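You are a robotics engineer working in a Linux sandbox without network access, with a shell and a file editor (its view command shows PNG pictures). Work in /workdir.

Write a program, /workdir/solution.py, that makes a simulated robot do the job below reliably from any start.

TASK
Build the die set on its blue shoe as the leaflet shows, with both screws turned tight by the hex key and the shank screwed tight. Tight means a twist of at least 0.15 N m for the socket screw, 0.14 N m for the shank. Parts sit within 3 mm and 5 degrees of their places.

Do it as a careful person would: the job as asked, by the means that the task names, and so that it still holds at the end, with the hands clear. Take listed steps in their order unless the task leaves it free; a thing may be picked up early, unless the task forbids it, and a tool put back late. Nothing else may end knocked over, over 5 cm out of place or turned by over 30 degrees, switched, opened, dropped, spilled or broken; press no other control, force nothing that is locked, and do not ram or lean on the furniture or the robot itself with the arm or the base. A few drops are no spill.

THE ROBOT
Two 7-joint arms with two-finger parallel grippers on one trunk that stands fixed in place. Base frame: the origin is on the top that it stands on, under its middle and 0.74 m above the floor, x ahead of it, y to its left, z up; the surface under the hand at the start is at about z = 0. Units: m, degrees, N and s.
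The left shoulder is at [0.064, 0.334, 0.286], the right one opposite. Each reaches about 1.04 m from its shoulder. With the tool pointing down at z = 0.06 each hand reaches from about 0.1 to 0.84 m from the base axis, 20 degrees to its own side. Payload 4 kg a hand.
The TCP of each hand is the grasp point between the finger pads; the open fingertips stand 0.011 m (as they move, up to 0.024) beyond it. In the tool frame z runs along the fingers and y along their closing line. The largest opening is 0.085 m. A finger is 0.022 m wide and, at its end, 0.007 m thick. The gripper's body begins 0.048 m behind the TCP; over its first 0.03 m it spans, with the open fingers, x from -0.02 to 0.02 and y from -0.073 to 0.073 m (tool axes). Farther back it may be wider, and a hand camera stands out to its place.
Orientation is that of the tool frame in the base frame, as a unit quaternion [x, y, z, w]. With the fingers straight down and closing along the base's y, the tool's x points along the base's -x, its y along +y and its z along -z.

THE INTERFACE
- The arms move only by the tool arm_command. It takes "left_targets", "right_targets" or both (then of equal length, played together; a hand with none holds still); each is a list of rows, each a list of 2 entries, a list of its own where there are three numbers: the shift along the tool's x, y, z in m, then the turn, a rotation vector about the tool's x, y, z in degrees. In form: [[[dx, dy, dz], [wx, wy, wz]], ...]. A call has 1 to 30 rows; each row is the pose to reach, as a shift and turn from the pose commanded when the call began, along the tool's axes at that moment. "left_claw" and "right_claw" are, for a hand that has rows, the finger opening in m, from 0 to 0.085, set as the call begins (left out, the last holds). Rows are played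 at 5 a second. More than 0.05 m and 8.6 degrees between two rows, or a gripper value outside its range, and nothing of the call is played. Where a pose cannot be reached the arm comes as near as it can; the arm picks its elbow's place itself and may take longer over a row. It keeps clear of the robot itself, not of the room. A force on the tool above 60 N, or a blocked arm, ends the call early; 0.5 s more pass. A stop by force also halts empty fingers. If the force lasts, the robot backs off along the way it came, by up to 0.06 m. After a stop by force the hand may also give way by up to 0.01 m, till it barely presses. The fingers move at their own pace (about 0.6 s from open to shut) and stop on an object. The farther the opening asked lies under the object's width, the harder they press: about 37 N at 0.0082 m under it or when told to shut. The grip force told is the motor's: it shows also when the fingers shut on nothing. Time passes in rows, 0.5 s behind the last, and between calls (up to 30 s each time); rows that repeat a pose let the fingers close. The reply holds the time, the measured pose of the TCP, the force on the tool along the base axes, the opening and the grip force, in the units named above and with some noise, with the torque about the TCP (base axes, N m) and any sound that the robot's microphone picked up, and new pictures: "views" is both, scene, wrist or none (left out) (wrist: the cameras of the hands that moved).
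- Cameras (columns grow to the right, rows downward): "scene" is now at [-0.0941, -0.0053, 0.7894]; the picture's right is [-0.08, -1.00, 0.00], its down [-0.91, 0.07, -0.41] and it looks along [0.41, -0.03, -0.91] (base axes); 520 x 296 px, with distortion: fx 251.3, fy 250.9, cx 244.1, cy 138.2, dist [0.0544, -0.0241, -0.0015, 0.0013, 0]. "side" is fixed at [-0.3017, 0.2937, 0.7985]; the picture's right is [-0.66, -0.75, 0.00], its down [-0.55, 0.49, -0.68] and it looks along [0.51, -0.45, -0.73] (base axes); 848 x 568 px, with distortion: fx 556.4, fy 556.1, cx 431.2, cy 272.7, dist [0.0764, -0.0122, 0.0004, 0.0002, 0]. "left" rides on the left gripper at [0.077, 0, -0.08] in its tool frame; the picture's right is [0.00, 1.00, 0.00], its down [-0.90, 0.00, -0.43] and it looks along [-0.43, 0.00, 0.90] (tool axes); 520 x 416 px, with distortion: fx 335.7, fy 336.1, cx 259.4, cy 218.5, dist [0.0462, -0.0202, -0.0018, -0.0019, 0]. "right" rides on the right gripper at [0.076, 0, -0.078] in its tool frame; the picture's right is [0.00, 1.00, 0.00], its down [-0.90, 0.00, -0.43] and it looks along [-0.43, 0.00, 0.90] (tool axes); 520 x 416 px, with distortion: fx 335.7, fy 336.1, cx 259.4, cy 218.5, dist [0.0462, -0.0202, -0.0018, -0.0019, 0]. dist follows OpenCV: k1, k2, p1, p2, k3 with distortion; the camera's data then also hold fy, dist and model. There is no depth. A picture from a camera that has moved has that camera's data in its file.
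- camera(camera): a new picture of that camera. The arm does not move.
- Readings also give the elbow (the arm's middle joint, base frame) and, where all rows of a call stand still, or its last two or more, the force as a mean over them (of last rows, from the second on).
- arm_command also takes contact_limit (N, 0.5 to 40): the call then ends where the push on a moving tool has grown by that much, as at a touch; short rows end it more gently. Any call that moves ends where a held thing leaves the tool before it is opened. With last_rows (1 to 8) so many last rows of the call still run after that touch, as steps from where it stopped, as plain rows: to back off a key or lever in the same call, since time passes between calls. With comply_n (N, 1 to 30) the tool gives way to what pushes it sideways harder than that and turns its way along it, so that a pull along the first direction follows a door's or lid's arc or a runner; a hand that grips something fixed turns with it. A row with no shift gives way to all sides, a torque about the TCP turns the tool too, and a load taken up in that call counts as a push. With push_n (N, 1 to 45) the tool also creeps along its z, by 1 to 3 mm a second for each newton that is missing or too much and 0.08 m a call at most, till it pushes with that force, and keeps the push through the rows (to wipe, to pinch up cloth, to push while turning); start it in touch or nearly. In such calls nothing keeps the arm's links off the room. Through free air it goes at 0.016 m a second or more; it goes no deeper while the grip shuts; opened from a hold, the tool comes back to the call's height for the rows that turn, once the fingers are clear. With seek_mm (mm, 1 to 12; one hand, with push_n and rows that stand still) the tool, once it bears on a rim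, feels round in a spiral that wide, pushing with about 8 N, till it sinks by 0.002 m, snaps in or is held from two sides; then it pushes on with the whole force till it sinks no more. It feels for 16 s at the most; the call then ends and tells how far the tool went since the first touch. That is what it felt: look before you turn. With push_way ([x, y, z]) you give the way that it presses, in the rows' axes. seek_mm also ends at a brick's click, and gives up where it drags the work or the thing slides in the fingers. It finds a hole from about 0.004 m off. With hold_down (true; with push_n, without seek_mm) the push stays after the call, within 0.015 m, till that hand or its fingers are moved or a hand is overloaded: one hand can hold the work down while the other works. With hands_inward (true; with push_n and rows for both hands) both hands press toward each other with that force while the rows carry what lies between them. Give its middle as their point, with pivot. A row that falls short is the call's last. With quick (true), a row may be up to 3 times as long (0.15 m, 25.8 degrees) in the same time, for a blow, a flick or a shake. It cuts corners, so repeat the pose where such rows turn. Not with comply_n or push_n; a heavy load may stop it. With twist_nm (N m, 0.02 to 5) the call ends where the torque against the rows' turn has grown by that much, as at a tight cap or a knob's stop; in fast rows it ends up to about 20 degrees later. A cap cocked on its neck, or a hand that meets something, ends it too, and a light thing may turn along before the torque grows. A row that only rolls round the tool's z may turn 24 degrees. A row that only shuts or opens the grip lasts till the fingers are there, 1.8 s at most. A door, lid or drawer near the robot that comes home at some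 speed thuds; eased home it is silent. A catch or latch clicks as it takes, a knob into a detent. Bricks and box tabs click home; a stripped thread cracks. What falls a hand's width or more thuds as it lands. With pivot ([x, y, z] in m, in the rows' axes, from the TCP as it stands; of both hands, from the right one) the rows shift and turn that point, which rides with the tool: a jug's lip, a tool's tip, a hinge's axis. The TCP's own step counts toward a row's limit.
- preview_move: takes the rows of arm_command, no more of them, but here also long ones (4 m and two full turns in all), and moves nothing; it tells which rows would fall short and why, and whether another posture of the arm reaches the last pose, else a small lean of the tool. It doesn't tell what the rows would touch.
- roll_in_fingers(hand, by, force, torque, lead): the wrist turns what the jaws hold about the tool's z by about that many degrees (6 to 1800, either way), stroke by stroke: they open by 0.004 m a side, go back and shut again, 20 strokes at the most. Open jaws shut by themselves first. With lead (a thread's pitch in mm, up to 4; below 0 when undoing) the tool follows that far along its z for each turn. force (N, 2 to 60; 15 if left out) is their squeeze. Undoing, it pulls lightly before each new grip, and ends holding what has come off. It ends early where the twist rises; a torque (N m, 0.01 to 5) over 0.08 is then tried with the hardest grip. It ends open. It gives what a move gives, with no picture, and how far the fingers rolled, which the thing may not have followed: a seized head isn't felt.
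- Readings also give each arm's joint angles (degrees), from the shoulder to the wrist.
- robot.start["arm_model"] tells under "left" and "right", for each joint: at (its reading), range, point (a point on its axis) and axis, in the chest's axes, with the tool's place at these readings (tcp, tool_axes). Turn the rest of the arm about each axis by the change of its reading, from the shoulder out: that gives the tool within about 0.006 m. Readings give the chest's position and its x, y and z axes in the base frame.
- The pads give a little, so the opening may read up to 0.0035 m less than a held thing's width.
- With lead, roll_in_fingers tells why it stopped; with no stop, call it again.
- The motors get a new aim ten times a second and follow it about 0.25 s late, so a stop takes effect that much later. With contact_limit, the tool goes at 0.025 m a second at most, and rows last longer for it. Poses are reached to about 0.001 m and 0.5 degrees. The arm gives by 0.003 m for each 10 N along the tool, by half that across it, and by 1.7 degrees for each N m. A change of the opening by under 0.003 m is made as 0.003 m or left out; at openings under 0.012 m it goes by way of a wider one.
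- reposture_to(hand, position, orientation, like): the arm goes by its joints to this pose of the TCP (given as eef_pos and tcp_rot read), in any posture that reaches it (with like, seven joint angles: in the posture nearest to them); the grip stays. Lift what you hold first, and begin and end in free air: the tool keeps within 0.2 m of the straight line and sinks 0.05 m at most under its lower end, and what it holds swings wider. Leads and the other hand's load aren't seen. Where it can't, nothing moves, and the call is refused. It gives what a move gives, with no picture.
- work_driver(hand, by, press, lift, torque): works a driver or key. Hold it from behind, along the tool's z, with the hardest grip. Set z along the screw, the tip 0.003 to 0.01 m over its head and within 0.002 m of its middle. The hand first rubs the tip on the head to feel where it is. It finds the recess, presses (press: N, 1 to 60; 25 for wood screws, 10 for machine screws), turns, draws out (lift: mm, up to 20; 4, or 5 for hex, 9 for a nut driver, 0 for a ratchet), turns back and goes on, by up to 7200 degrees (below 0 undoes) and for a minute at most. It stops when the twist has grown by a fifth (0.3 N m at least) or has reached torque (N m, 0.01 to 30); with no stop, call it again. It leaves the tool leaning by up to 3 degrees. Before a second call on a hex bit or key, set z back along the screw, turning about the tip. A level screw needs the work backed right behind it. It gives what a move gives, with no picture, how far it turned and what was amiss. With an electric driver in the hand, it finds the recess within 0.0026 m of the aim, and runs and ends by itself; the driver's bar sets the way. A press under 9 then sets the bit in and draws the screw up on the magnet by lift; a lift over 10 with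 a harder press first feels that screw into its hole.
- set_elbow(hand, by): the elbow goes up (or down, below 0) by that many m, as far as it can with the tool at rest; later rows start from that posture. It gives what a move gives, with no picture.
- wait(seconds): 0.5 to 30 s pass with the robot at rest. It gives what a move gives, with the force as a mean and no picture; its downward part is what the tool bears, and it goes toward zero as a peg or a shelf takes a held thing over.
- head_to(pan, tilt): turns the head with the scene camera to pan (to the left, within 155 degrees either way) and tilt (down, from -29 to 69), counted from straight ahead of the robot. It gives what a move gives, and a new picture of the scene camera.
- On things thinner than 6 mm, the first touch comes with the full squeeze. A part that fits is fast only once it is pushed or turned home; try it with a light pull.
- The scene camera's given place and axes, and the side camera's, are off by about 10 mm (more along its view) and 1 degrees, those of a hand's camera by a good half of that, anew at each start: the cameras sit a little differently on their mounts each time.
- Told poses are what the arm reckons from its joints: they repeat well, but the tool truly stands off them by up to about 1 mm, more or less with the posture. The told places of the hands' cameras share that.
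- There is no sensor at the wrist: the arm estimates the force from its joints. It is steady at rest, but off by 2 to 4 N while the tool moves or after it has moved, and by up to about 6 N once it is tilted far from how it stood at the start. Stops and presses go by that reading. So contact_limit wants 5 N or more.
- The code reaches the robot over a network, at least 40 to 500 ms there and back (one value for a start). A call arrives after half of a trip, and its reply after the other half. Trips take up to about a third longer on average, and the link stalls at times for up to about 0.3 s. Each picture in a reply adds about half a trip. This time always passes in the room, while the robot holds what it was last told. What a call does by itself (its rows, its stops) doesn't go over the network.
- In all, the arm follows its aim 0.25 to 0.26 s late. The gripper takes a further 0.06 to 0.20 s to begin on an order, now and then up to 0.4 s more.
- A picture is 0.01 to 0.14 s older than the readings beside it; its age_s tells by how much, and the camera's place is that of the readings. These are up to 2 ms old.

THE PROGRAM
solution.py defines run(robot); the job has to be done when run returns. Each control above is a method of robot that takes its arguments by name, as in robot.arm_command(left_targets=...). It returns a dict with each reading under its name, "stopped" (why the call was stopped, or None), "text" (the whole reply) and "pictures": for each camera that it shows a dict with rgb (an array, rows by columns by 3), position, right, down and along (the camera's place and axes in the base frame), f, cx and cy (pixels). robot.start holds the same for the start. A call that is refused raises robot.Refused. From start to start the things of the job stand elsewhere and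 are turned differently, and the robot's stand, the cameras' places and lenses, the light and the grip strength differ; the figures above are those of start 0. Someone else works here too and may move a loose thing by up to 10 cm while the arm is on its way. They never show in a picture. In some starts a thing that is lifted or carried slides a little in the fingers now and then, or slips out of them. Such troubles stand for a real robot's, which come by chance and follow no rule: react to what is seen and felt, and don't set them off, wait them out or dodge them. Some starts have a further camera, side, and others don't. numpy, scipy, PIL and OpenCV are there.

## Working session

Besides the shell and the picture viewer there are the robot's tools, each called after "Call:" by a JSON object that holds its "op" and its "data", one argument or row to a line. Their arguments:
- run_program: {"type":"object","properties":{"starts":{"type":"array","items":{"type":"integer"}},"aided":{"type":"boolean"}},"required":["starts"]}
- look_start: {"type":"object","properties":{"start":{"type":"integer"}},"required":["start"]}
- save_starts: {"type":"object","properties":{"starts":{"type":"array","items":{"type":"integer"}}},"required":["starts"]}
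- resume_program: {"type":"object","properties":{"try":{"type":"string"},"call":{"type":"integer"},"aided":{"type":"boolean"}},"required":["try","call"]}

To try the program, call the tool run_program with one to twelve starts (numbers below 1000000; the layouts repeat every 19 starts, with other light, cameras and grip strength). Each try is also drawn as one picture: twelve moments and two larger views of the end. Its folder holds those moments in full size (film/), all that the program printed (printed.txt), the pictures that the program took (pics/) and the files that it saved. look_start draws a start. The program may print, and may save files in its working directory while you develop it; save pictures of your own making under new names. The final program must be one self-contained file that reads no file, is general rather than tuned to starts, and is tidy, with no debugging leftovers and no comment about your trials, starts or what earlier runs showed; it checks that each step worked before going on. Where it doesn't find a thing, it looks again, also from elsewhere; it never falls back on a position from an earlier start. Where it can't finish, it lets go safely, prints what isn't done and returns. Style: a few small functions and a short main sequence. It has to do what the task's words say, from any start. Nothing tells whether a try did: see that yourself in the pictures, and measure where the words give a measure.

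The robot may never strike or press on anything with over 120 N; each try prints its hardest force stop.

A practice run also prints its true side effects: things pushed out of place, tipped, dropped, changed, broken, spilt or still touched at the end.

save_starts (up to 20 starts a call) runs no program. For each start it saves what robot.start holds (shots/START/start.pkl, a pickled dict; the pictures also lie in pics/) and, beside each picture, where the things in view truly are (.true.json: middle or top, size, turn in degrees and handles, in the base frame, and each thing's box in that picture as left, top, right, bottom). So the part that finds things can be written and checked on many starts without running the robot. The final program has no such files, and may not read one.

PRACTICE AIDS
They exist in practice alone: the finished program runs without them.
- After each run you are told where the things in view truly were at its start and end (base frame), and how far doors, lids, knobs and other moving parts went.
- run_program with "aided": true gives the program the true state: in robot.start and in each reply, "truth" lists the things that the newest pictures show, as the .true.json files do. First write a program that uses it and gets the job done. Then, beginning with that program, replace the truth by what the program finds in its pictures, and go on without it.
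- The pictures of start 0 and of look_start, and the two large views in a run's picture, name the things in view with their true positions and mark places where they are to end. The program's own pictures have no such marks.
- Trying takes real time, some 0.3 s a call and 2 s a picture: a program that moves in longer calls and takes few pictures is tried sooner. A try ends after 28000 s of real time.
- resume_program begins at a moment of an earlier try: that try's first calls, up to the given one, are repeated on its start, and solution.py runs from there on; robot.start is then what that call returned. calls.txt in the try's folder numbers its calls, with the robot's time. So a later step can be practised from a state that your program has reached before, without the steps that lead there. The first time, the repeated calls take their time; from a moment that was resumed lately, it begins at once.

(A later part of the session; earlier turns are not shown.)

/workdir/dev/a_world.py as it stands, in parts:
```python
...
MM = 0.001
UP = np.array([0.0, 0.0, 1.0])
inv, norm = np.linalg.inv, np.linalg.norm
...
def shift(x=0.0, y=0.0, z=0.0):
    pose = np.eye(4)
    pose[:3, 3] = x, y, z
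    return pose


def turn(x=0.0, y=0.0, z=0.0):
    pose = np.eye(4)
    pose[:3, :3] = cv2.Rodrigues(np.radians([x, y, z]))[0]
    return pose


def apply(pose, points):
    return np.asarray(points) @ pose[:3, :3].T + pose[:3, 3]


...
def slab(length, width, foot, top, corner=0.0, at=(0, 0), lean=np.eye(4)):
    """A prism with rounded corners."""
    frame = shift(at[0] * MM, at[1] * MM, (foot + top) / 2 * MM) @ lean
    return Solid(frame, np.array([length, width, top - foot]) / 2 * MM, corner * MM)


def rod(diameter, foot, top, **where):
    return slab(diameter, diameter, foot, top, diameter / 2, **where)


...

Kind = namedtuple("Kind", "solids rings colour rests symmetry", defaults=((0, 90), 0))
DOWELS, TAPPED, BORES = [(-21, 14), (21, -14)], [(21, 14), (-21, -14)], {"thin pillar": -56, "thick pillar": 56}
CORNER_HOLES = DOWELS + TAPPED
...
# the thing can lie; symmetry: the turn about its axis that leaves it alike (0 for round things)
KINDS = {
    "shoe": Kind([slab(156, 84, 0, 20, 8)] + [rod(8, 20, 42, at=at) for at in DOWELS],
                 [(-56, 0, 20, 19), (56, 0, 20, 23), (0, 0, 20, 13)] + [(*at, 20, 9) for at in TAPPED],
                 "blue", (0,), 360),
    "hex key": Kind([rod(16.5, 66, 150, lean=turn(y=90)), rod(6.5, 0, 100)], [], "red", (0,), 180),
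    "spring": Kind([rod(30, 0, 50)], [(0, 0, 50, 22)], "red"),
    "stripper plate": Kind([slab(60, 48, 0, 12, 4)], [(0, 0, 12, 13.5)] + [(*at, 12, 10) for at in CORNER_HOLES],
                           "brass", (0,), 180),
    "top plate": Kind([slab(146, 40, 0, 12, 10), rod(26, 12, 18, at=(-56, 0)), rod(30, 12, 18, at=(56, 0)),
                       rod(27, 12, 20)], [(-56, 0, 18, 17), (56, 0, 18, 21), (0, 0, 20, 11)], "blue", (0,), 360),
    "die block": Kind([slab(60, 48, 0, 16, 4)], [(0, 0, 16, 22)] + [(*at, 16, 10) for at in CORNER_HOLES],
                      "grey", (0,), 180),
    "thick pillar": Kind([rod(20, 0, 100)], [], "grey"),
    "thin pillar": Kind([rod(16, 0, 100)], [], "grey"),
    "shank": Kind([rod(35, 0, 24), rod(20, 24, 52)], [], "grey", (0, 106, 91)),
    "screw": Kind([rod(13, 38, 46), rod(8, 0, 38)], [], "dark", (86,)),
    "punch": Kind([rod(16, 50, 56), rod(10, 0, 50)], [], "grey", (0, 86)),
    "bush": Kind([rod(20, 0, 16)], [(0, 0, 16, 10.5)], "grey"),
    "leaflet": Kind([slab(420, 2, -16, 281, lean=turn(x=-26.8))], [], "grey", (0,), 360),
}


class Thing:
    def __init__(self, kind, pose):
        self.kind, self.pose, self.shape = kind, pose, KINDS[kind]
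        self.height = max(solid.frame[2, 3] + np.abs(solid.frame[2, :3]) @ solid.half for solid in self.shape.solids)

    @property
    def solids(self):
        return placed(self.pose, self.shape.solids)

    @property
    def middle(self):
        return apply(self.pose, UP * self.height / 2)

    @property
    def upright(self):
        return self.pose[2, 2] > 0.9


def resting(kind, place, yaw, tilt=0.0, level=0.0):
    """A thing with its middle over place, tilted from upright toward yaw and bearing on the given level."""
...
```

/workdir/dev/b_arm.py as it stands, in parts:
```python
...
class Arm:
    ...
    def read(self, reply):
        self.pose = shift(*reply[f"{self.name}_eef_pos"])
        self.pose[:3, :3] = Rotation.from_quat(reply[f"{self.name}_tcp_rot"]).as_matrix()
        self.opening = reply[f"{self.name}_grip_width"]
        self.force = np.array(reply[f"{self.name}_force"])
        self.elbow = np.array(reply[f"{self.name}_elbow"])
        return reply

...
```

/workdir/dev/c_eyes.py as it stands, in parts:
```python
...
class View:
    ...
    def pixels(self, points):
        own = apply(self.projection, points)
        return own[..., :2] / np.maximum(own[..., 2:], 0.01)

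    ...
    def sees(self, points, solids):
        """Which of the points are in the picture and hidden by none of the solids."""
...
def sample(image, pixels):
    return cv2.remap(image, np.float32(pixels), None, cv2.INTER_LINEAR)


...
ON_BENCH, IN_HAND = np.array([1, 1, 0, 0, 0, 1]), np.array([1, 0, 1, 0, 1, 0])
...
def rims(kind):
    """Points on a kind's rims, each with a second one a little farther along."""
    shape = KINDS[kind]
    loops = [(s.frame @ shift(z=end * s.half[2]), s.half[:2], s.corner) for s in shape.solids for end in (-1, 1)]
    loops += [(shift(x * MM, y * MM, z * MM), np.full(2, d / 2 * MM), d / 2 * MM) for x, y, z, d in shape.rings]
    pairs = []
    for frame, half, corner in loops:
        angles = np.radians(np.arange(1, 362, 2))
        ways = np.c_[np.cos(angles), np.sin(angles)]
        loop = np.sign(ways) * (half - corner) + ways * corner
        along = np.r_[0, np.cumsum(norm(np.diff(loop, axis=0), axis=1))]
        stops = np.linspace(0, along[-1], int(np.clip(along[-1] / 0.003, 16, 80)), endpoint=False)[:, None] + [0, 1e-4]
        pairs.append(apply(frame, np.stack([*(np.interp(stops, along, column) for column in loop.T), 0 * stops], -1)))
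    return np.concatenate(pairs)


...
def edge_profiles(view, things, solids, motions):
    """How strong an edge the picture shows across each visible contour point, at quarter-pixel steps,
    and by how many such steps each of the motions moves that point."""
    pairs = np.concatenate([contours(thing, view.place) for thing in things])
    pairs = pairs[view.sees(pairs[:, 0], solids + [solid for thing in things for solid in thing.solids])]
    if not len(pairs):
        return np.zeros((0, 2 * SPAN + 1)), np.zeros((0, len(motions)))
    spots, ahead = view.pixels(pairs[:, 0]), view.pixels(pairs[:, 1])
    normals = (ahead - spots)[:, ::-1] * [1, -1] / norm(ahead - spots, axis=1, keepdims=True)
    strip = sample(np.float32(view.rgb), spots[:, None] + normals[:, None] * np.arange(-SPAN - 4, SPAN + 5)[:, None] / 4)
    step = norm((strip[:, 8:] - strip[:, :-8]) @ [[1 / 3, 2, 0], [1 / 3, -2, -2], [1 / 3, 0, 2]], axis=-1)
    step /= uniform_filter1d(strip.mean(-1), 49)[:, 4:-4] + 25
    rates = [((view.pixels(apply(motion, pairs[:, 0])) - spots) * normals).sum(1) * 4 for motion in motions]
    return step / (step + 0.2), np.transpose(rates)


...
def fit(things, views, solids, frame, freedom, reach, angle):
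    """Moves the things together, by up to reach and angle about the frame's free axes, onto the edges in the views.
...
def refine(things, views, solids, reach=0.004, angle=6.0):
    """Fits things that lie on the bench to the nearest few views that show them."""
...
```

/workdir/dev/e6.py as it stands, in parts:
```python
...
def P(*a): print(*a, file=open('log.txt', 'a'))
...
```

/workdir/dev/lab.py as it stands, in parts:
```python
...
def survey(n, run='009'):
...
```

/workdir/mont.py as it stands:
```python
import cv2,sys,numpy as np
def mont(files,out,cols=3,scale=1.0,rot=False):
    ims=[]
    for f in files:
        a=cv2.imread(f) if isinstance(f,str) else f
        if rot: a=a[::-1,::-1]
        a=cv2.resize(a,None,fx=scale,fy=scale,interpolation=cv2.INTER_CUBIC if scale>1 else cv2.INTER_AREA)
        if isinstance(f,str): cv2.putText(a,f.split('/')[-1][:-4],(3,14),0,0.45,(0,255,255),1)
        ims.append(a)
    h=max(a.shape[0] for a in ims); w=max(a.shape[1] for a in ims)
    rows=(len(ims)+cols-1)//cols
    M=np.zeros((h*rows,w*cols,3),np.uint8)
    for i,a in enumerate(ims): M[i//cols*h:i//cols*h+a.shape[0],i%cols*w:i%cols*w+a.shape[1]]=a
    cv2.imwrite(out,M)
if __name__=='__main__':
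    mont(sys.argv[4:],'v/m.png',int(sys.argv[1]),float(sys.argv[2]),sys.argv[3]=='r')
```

View /workdir/v/m.png

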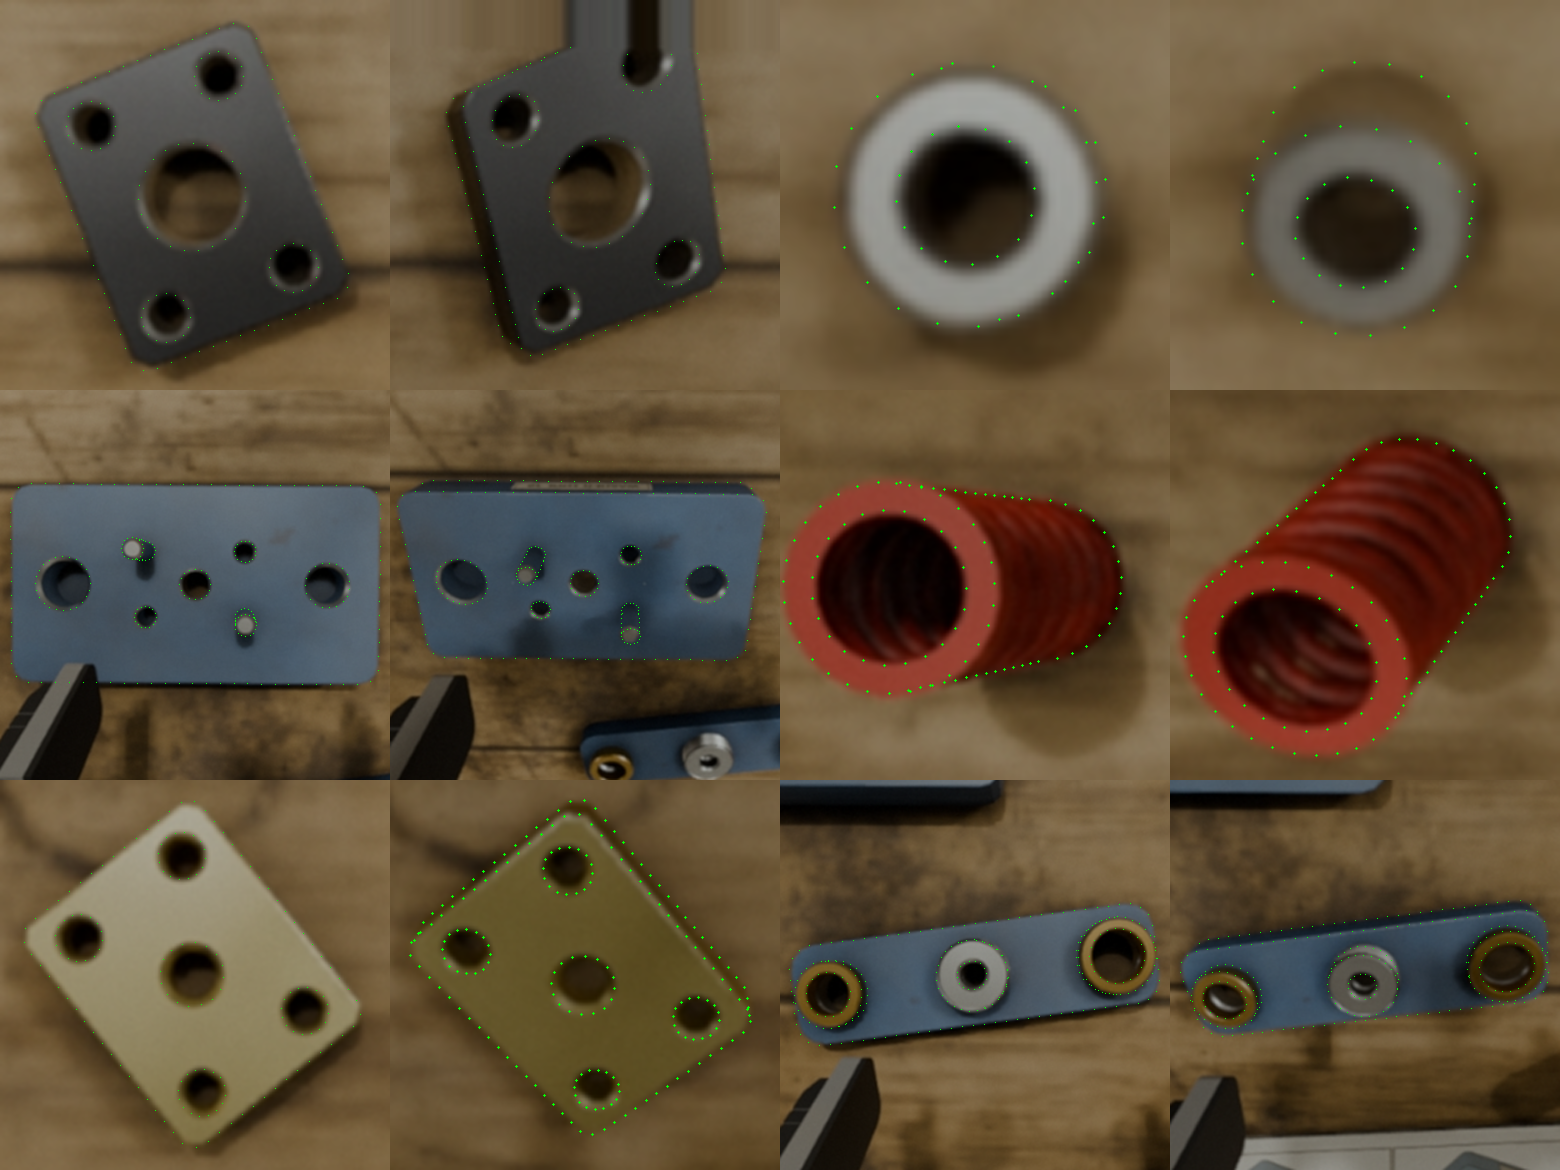

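```bash
cd /workdir; python3 - <<'EOF'
s=open('dev/a_world.py').read()
s=s.replace('namedtuple("Kind", "solids rings colour rests symmetry", defaults=((0, 90), 0))','namedtuple("Kind", "solids bevel rings colour rests symmetry", defaults=((0, 90), 0))')
for a,b in (('for at in DOWELS],\n','for at in DOWELS], 0.5,\n'),('rod(16.5, 66, 150, lean=turn(y=90)), rod(6.5, 0, 100)], ','rod(15.5, 66, 150, lean=turn(y=90)), rod(6.5, 0, 100)], 3, '),('[rod(30, 0, 50)], ','[rod(30, 0, 50)], 0, '),('12, 4)], ','12, 4)], 0.5, '),('rod(27, 12, 20)], ','rod(27, 12, 20)], 0.5, '),('16, 4)], ','16, 4)], 0.5, '),('0, 100)], [], "grey"','0, 100)], 1.5, [], "grey"'),('52)], ','52)], 1, '),('0, 38)], ','0, 38)], 0.3, '),('rod(10, 0, 50)], ','rod(10, 0, 50)], 0.5, '),('[rod(20, 0, 16)], ','[rod(20, 0, 16)], 1, '),('-26.8))], ','-26.8))], 0, ')):
    assert a in s,a
    s=s.replace(a,b)
open('dev/a_world.py','w').write(s)
s=open('dev/c_eyes.py').read()
s=s.replace('''    loops = [(s.frame @ shift(z=end * s.half[2]), s.half[:2], s.corner) for s in shape.solids for end in (-1, 1)]''','''    loops = [(frame @ shift(z=end * half[2]), half[:2] - shape.bevel * MM, corner - shape.bevel * MM)
             for frame, half, corner in shape.solids for end in (-1, 1)]''')
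open('dev/c_eyes.py','w').write(s)
EOF
cat > t11.py <<'EOF'
exec(open('dev/lab.py').read())
acc={}
DR=np.arange(-2,2.01,0.25); DZ=np.arange(-4,4.1,1)
for n in range(19,31,1):
    views,things,truth,start,m=survey(n); V=views['left']+views['right']
    for t in things:
        others=[s for u in things if u is not t for s in u.solids]
        ok=[v for v in V if (abs(v.pixels(t.middle)-[260,170])<[230,150]).all() and norm(v.place-t.middle)<0.43]
        if not ok: continue
        if not t.upright:
            tl=np.degrees(np.arccos(t.pose[2,2]))
            t=max((resting(t.kind,t.middle,y,tl) for y in range(0,360,15)),key=lambda u:fit([u],ok[:2],[],shift(*u.middle),ON_BENCH,0.002,10))
        refine([t],ok,others)
        sh=t.shape
        loops=[(f@shift(z=e*h[2]),h[:2]-sh.bevel*MM,c-sh.bevel*MM) for f,h,c in sh.solids for e in(-1,1)]+[(shift(x*MM,y*MM,z*MM),np.full(2,d/2*MM),d/2*MM) for x,y,z,d in sh.rings]
        for li,(f,h,c) in enumerate(loops):
            a=np.radians(np.arange(1,360,10)); w=np.c_[np.cos(a),np.sin(a),0*a]; P=np.sign(w)*np.r_[h-c,0]+w*c
            if h[0]>c+1e-6:
                s_=np.linspace(-1,1,12); P=np.r_[[[x*(h[0]-c),e*h[1],0] for x in s_ for e in(-1,1)],[[e*h[0],x*(h[1]-c),0] for x in s_ for e in(-1,1)]]; w=np.r_[[[0,e,0] for x in s_ for e in(-1,1)],[[e,0,0] for x in s_ for e in(-1,1)]]
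            F=t.pose@f
            for v in ok:
                vis=v.sees(apply(F,P),others+t.solids)
                if vis.sum()<4: continue
                G=apply(F,P[vis]+w[vis]*DR[:,None,None,None]*MM+UP*DZ[None,:,None,None]*MM)
                tg=v.pixels(apply(F,P[vis]+np.cross(UP,w[vis])*1e-4))-v.pixels(apply(F,P[vis])); nn=tg[:,::-1]*[1,-1]/norm(tg,axis=1,keepdims=True)
                px=v.pixels(G); img=np.float32(v.rgb); N=vis.sum()
                A=sample(img,(px+nn).reshape(-1,N,2)); B=sample(img,(px-nn).reshape(-1,N,2))
                st=norm((A-B)@[[1/3,2,0],[1/3,-2,-2],[1/3,0,2]],axis=-1)/((A+B).mean((0,2))/2+25); st=st/(st+.2)
                r=acc.setdefault((t.kind+('' if t.upright else ' lying'),li),[0,0,f[:3,3]*1000,h*2000]); r[0]=r[0]+st.sum(1).reshape(len(DR),len(DZ)); r[1]+=N
for (k,li),(S,N,c,h) in sorted(acc.items()):
    S=S/N; i,j=np.unravel_index(S.argmax(),S.shape)
    print(f'{k:15s} {li} at {c.round(0)} size {h.round(1)} n={N} now {S[8,4]:.2f} best {S.max():.2f} dD={2*DR[i]} dz={DZ[j]} | at dz0: dD={2*DR[S[:,4].argmax()]} {S[:,4].max():.2f}')
EOF
time python3 t11.py
```

```text
bush            0 at [0. 0. 0.] size [18. 18.] n=507 now 0.43 best 0.49 dD=3.5 dz=-4.0 | at dz0: dD=3.0 0.46
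bush            1 at [ 0.  0. 16.] size [18. 18.] n=1857 now 0.66 best 0.67 dD=0.5 dz=0.0 | at dz0: dD=0.5 0.67
bush            2 at [ 0.  0. 16.] size [10.5 10.5] n=1872 now 0.80 best 0.80 dD=0.0 dz=0.0 | at dz0: dD=0.0 0.80
die block       0 at [0. 0. 0.] size [59. 47.] n=642 now 0.70 best 0.70 dD=-1.0 dz=-2.0 | at dz0: dD=0.5 0.70
die block       1 at [ 0.  0. 16.] size [59. 47.] n=1649 now 0.68 best 0.70 dD=1.0 dz=-1.0 | at dz0: dD=0.5 0.69
die block       2 at [ 0.  0. 16.] size [22. 22.] n=1283 now 0.66 best 0.69 dD=-2.0 dz=-2.0 | at dz0: dD=-0.5 0.66
die block       3 at [-21.  14.  16.] size [10. 10.] n=1184 now 0.66 best 0.73 dD=-2.5 dz=-2.0 | at dz0: dD=-3.0 0.68
die block       4 at [ 21. -14.  16.] size [10. 10.] n=1267 now 0.66 best 0.72 dD=-2.5 dz=-2.0 | at dz0: dD=-3.0 0.68
die block       5 at [21. 14. 16.] size [10. 10.] n=1188 now 0.66 best 0.72 dD=-2.0 dz=-2.0 | at dz0: dD=-2.5 0.68
die block       6 at [-21. -14.  16.] size [10. 10.] n=1291 now 0.67 best 0.73 dD=-2.0 dz=-1.0 | at dz0: dD=-2.5 0.69
hex key         0 at [-42.   0. 108.] size [9.5 9.5] n=431 now 0.70 best 0.73 dD=-2.0 dz=0.0 | at dz0: dD=-2.0 0.73
hex key         1 at [ 42.   0. 108.] size [9.5 9.5] n=324 now 0.68 best 0.71 dD=-2.0 dz=0.0 | at dz0: dD=-2.0 0.71
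leaflet         0 at [  0. -67.  -0.] size [420.   2.] n=16 now 0.56 best 0.64 dD=2.0 dz=4.0 | at dz0: dD=2.0 0.62
punch           0 at [ 0.  0. 50.] size [15. 15.] n=791 now 0.43 best 0.70 dD=-0.5 dz=4.0 | at dz0: dD=-3.5 0.56
punch           1 at [ 0.  0. 56.] size [15. 15.] n=1652 now 0.65 best 0.66 dD=0.5 dz=0.0 | at dz0: dD=0.5 0.66
punch           2 at [0. 0. 0.] size [9. 9.] n=832 now 0.47 best 0.47 dD=1.0 dz=1.0 | at dz0: dD=0.5 0.47
punch lying     0 at [ 0.  0. 50.] size [15. 15.] n=101 now 0.31 best 0.36 dD=-0.5 dz=4.0 | at dz0: dD=-2.5 0.32
punch lying     1 at [ 0.  0. 56.] size [15. 15.] n=203 now 0.42 best 0.47 dD=-4.0 dz=-1.0 | at dz0: dD=-4.0 0.46
punch lying     2 at [0. 0. 0.] size [9. 9.] n=110 now 0.43 best 0.44 dD=2.0 dz=0.0 | at dz0: dD=2.0 0.44
punch lying     3 at [ 0.  0. 50.] size [9. 9.] n=4 now 0.20 best 0.40 dD=-4.0 dz=4.0 | at dz0: dD=4.0 0.22
screw lying     0 at [ 0.  0. 38.] size [12.4 12.4] n=1298 now 0.68 best 0.68 dD=0.0 dz=0.0 | at dz0: dD=0.0 0.68
screw lying     1 at [ 0.  0. 46.] size [12.4 12.4] n=1548 now 0.69 best 0.70 dD=-1.0 dz=0.0 | at dz0: dD=-1.0 0.70
screw lying     2 at [0. 0. 0.] size [7.4 7.4] n=1355 now 0.60 best 0.66 dD=-4.0 dz=0.0 | at dz0: dD=-4.0 0.66
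screw lying     3 at [ 0.  0. 38.] size [7.4 7.4] n=674 now 0.60 best 0.67 dD=4.0 dz=0.0 | at dz0: dD=4.0 0.67
shank lying     0 at [0. 0. 0.] size [33. 33.] n=1068 now 0.70 best 0.70 dD=0.0 dz=0.0 | at dz0: dD=0.0 0.70
shank lying     1 at [ 0.  0. 24.] size [33. 33.] n=814 now 0.63 best 0.63 dD=-0.5 dz=0.0 | at dz0: dD=-0.5 0.63
shank lying     2 at [ 0.  0. 24.] size [18. 18.] n=320 now 0.67 best 0.67 dD=-1.0 dz=0.0 | at dz0: dD=-1.0 0.67
shank lying     3 at [ 0.  0. 52.] size [18. 18.] n=918 now 0.49 best 0.52 dD=-2.5 dz=0.0 | at dz0: dD=-2.5 0.52
shoe            0 at [0. 0. 0.] size [155.  83.] n=1104 now 0.70 best 0.72 dD=-2.0 dz=4.0 | at dz0: dD=-2.5 0.71
shoe            1 at [ 0.  0. 20.] size [155.  83.] n=4584 now 0.70 best 0.71 dD=1.0 dz=0.0 | at dz0: dD=1.0 0.71
shoe            2 at [-21.  14.  20.] size [7. 7.] n=1809 now 0.53 best 0.56 dD=0.5 dz=-1.0 | at dz0: dD=1.0 0.56
shoe            3 at [-21.  14.  42.] size [7. 7.] n=3682 now 0.58 best 0.61 dD=-0.5 dz=-1.0 | at dz0: dD=-1.0 0.61
shoe            4 at [ 21. -14.  20.] size [7. 7.] n=1794 now 0.64 best 0.66 dD=0.0 dz=-1.0 | at dz0: dD=0.5 0.66
shoe            5 at [ 21. -14.  42.] size [7. 7.] n=3678 now 0.58 best 0.63 dD=-1.0 dz=0.0 | at dz0: dD=-1.0 0.63
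shoe            6 at [-56.   0.  20.] size [19. 19.] n=3343 now 0.66 best 0.67 dD=-1.5 dz=-3.0 | at dz0: dD=0.0 0.66
shoe            7 at [56.  0. 20.] size [23. 23.] n=3397 now 0.61 best 0.65 dD=-2.0 dz=-3.0 | at dz0: dD=0.0 0.61
shoe            8 at [ 0.  0. 20.] size [13. 13.] n=3753 now 0.75 best 0.77 dD=-1.0 dz=-1.0 | at dz0: dD=-1.0 0.76
shoe            9 at [21. 14. 20.] size [9. 9.] n=3586 now 0.75 best 0.77 dD=-0.5 dz=-1.0 | at dz0: dD=-0.5 0.75
shoe            10 at [-21. -14.  20.] size [9. 9.] n=3708 now 0.76 best 0.77 dD=-0.5 dz=-1.0 | at dz0: dD=-0.5 0.76
spring          0 at [0. 0. 0.] size [30. 30.] n=1201 now 0.78 best 0.78 dD=0.0 dz=0.0 | at dz0: dD=0.0 0.78
spring          1 at [ 0.  0. 50.] size [30. 30.] n=2199 now 0.69 best 0.72 dD=1.0 dz=0.0 | at dz0: dD=1.0 0.72
spring          2 at [ 0.  0. 50.] size [22. 22.] n=2239 now 0.78 best 0.81 dD=-1.0 dz=0.0 | at dz0: dD=-1.0 0.81
stripper plate  0 at [0. 0. 0.] size [59. 47.] n=616 now 0.62 best 0.67 dD=-3.5 dz=4.0 | at dz0: dD=-1.5 0.64
stripper plate  1 at [ 0.  0. 12.] size [59. 47.] n=1440 now 0.66 best 0.68 dD=1.0 dz=0.0 | at dz0: dD=1.0 0.68
stripper plate  2 at [ 0.  0. 12.] size [13.5 13.5] n=1094 now 0.69 best 0.74 dD=-2.0 dz=-2.0 | at dz0: dD=-2.0 0.72
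stripper plate  3 at [-21.  14.  12.] size [10. 10.] n=1115 now 0.75 best 0.79 dD=-1.5 dz=-1.0 | at dz0: dD=-1.5 0.77
stripper plate  4 at [ 21. -14.  12.] size [10. 10.] n=1011 now 0.75 best 0.79 dD=-1.5 dz=-1.0 | at dz0: dD=-1.5 0.78
stripper plate  5 at [21. 14. 12.] size [10. 10.] n=1028 now 0.76 best 0.79 dD=-1.5 dz=-1.0 | at dz0: dD=-1.5 0.79
stripper plate  6 at [-21. -14.  12.] size [10. 10.] n=1137 now 0.76 best 0.79 dD=-1.5 dz=-1.0 | at dz0: dD=-1.5 0.78
thick pillar    0 at [0. 0. 0.] size [17. 17.] n=122 now 0.36 best 0.41 dD=4.0 dz=1.0 | at dz0: dD=3.5 0.40
thick pillar    1 at [  0.   0. 100.] size [17. 17.] n=1024 now 0.62 best 0.62 dD=0.0 dz=0.0 | at dz0: dD=0.0 0.62
thin pillar     0 at [0. 0. 0.] size [13. 13.] n=181 now 0.36 best 0.53 dD=-3.5 dz=1.0 | at dz0: dD=-4.0 0.53
thin pillar     1 at [  0.   0. 100.] size [13. 13.] n=979 now 0.64 best 0.64 dD=-0.5 dz=0.0 | at dz0: dD=-0.5 0.64
top plate       0 at [0. 0. 0.] size [145.  39.] n=476 now 0.75 best 0.75 dD=-0.5 dz=0.0 | at dz0: dD=-0.5 0.75
top plate       1 at [ 0.  0. 12.] size [145.  39.] n=1196 now 0.67 best 0.70 dD=1.5 dz=0.0 | at dz0: dD=1.5 0.70
top plate       2 at [-56.   0.  12.] size [25. 25.] n=375 now 0.76 best 0.82 dD=-2.0 dz=4.0 | at dz0: dD=-3.0 0.80
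top plate       3 at [-56.   0.  18.] size [25. 25.] n=813 now 0.77 best 0.78 dD=-0.5 dz=1.0 | at dz0: dD=-0.5 0.77
top plate       4 at [56.  0. 12.] size [29. 29.] n=450 now 0.75 best 0.82 dD=-2.0 dz=4.0 | at dz0: dD=-2.5 0.80
top plate       5 at [56.  0. 18.] size [29. 29.] n=1031 now 0.76 best 0.77 dD=-0.5 dz=1.0 | at dz0: dD=-0.5 0.76
top plate       6 at [ 0.  0. 12.] size [26. 26.] n=449 now 0.60 best 0.62 dD=0.5 dz=-1.0 | at dz0: dD=1.5 0.62
top plate       7 at [ 0.  0. 20.] size [26. 26.] n=1045 now 0.59 best 0.60 dD=0.0 dz=1.0 | at dz0: dD=0.0 0.59
top plate       8 at [-56.   0.  18.] size [17. 17.] n=810 now 0.78 best 0.82 dD=-1.0 dz=2.0 | at dz0: dD=-0.5 0.79
top plate       9 at [56.  0. 18.] size [21. 21.] n=1026 now 0.78 best 0.81 dD=-0.5 dz=1.0 | at dz0: dD=-0.5 0.79
top plate       10 at [ 0.  0. 20.] size [11. 11.] n=1049 now 0.74 best 0.77 dD=-0.5 dz=-1.0 | at dz0: dD=-0.5 0.75
real	1m3.007s
user	1m15.138s
sys	0m0.414s
```

```bash
cd /workdir; python3 - <<'EOF'
s=open('dev/a_world.py').read()
a=s.index('KINDS = {'); b=s.index('class Thing')
s=s[:a]+'''KINDS = {
    "shoe": Kind([slab(156, 84, 0, 20, 8)] + [rod(7, 20, 42, at=at) for at in DOWELS], 0.2,
                 [(-56, 0, 20, 19), (56, 0, 20, 23), (0, 0, 19, 12)] + [(*at, 19, 8.5) for at in TAPPED],
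                 "blue", (0,), 360),
    "hex key": Kind([rod(15.5, 66, 150, lean=turn(y=90)), rod(6.5, 0, 100)], 3.8, [], "red", (0,), 180),
    "spring": Kind([rod(30.4, 0, 50)], 0, [(0, 0, 50, 21)], "red"),
    "stripper plate": Kind([slab(60, 48, 0, 12, 4)], 0.2, [(0, 0, 11, 11.5)] + [(*at, 11, 8.5) for at in CORNER_HOLES],
                           "brass", (0,), 180),
    "top plate": Kind([slab(146, 40, 0, 12, 10), rod(25, 12, 19, at=(-56, 0)), rod(29, 12, 19, at=(56, 0)),
                       rod(26.5, 12, 20.5)], 0.2, [(-56, 0, 19, 16.5), (56, 0, 19, 20.5), (0, 0, 19.5, 10.5)],
                      "blue", (0,), 360),
    "die block": Kind([slab(60, 48, 0, 16, 4)], 0.2, [(0, 0, 15, 20.5)] + [(*at, 15, 8.3) for at in CORNER_HOLES],
                      "grey", (0,), 180),
    "thick pillar": Kind([rod(20, 0, 100)], 1.5, [], "grey"),
    "thin pillar": Kind([rod(16, 0, 100)], 1.6, [], "grey"),
    "shank": Kind([rod(35, 0, 24), rod(20, 24, 52)], 1.2, [], "grey", (0, 106, 91)),
    "screw": Kind([rod(13, 38, 46), rod(8, 0, 38)], 0.5, [], "dark", (86,)),
    "punch": Kind([rod(16, 50, 56), rod(10, 0, 50)], 0.3, [], "grey", (0, 86)),
    "bush": Kind([rod(20, 0, 16)], 0.8, [(0, 0, 16, 10.5)], "grey"),
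    "leaflet": Kind([slab(420, 2, -16, 281, lean=turn(x=-26.8))], 0, [], "grey", (0,), 360),
}


'''+s[b:]
open('dev/a_world.py','w').write(s)
s=open('dev/c_eyes.py').read().replace("step / (step + 0.2)","step / (step + 0.4)")
open('dev/c_eyes.py','w').write(s)
EOF
cat > t12.py <<'EOF'
exec(open('dev/lab.py').read())
from scipy.optimize import minimize
data=[]
for n in (21,22,24,27,29):
    views,things,truth,start,m=survey(n); data.append((views['left']+views['right'],things))
def edge(V,A,B):
    P=np.linspace(A,B,12); s=[]
    for v in V:
        px=v.pixels(P)
        if not ((px>8).all() and (px<[512,280]).all()) or norm(v.place-A)>0.5: continue
        t=px[-1]-px[0]; nn=t[::-1]*[1,-1]/norm(t); img=v.f
        a,b=sample(img,(px+nn)[None]),sample(img,(px-nn)[None]); st=norm(a-b,axis=-1)/((a+b).mean()/2+25); s.append((st/(st+.4)).mean())
    return s
for V,_ in data:
    for v in V: v.f=np.float32(v.rgb)
def scan(anchor,mk,us,zs):
    S=np.zeros((len(us),len(zs)))
    for i,u in enumerate(us):
        for j,z in enumerate(zs):
            s=[]
            for V,things in data:
                F=np.eye(4)
                if anchor:
                    t=[t for t in things if t.kind==anchor][0]; F=shift(*t.pose[:2,3])@turn(z=-90)
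                s+=edge(V,*apply(F,np.array(mk(u,z))*MM))
            S[i,j]=np.mean(s) if s else 0
    pk=np.argwhere(S==maximum_filter(S,5)); pk=sorted(pk,key=lambda p:-S[tuple(p)])[:3]
    return [(us[i],zs[j],round(S[i,j],2)) for i,j in pk]
Z=list(range(0,48,2))
print('rack y+',scan('thin pillar',lambda u,z:[(70,u,z),(125,u,z)],list(range(10,24)),Z))
print('rack x-',scan('thin pillar',lambda u,z:[(u,-9,z),(u,9,z)],list(range(-50,-10)),Z))
print('rack x+',scan('thin pillar',lambda u,z:[(u,-9,z),(u,9,z)],list(range(115,165)),Z))
print('stand y-',scan('hex key',lambda u,z:[(-90,u,z),(-45,u,z)],list(range(-24,-10)),Z))
print('stand x-',scan('hex key',lambda u,z:[(u,-9,z),(u,9,z)],list(range(-135,-85)),Z))
print('stand x+',scan('hex key',lambda u,z:[(u,-9,z),(u,9,z)],list(range(10,55)),Z))
print('post x+',scan(None,lambda u,z:[(u,-20,z),(u,20,z)],list(range(45,90,2)),list(range(50,120,3))))
print('post y',scan(None,lambda u,z:[(10,u,z),(50,u,z)],list(range(20,50,2)),list(range(50,120,3))))
EOF
time python3 t12.py
```

```text
rack y+ [(18, 22, np.float64(0.63)), (18, 0, np.float64(0.45)), (23, 14, np.float64(0.44))]
rack x- [(-19, 24, np.float64(0.57)), (-40, 2, np.float64(0.54)), (-19, 2, np.float64(0.51))]
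rack x+ [(153, 2, np.float64(0.54)), (131, 24, np.float64(0.47)), (115, 24, np.float64(0.33))]
stand y- [(-18, 34, np.float64(0.44)), (-23, 2, np.float64(0.31)), (-11, 0, np.float64(0.26))]
stand x- [(-101, 34, np.float64(0.55)), (-122, 2, np.float64(0.48)), (-101, 2, np.float64(0.38))]
stand x+ [(29, 34, np.float64(0.39)), (51, 2, np.float64(0.38)), (37, 8, np.float64(0.26))]
post x+ [(69, 83, np.float64(0.76)), (45, 50, np.float64(0.74)), (67, 98, np.float64(0.68))]
post y [(26, 110, np.float64(0.7)), (24, 119, np.float64(0.7)), (28, 98, np.float64(0.69))]
real	0m13.947s
user	0m13.189s
sys	0m1.159s
```

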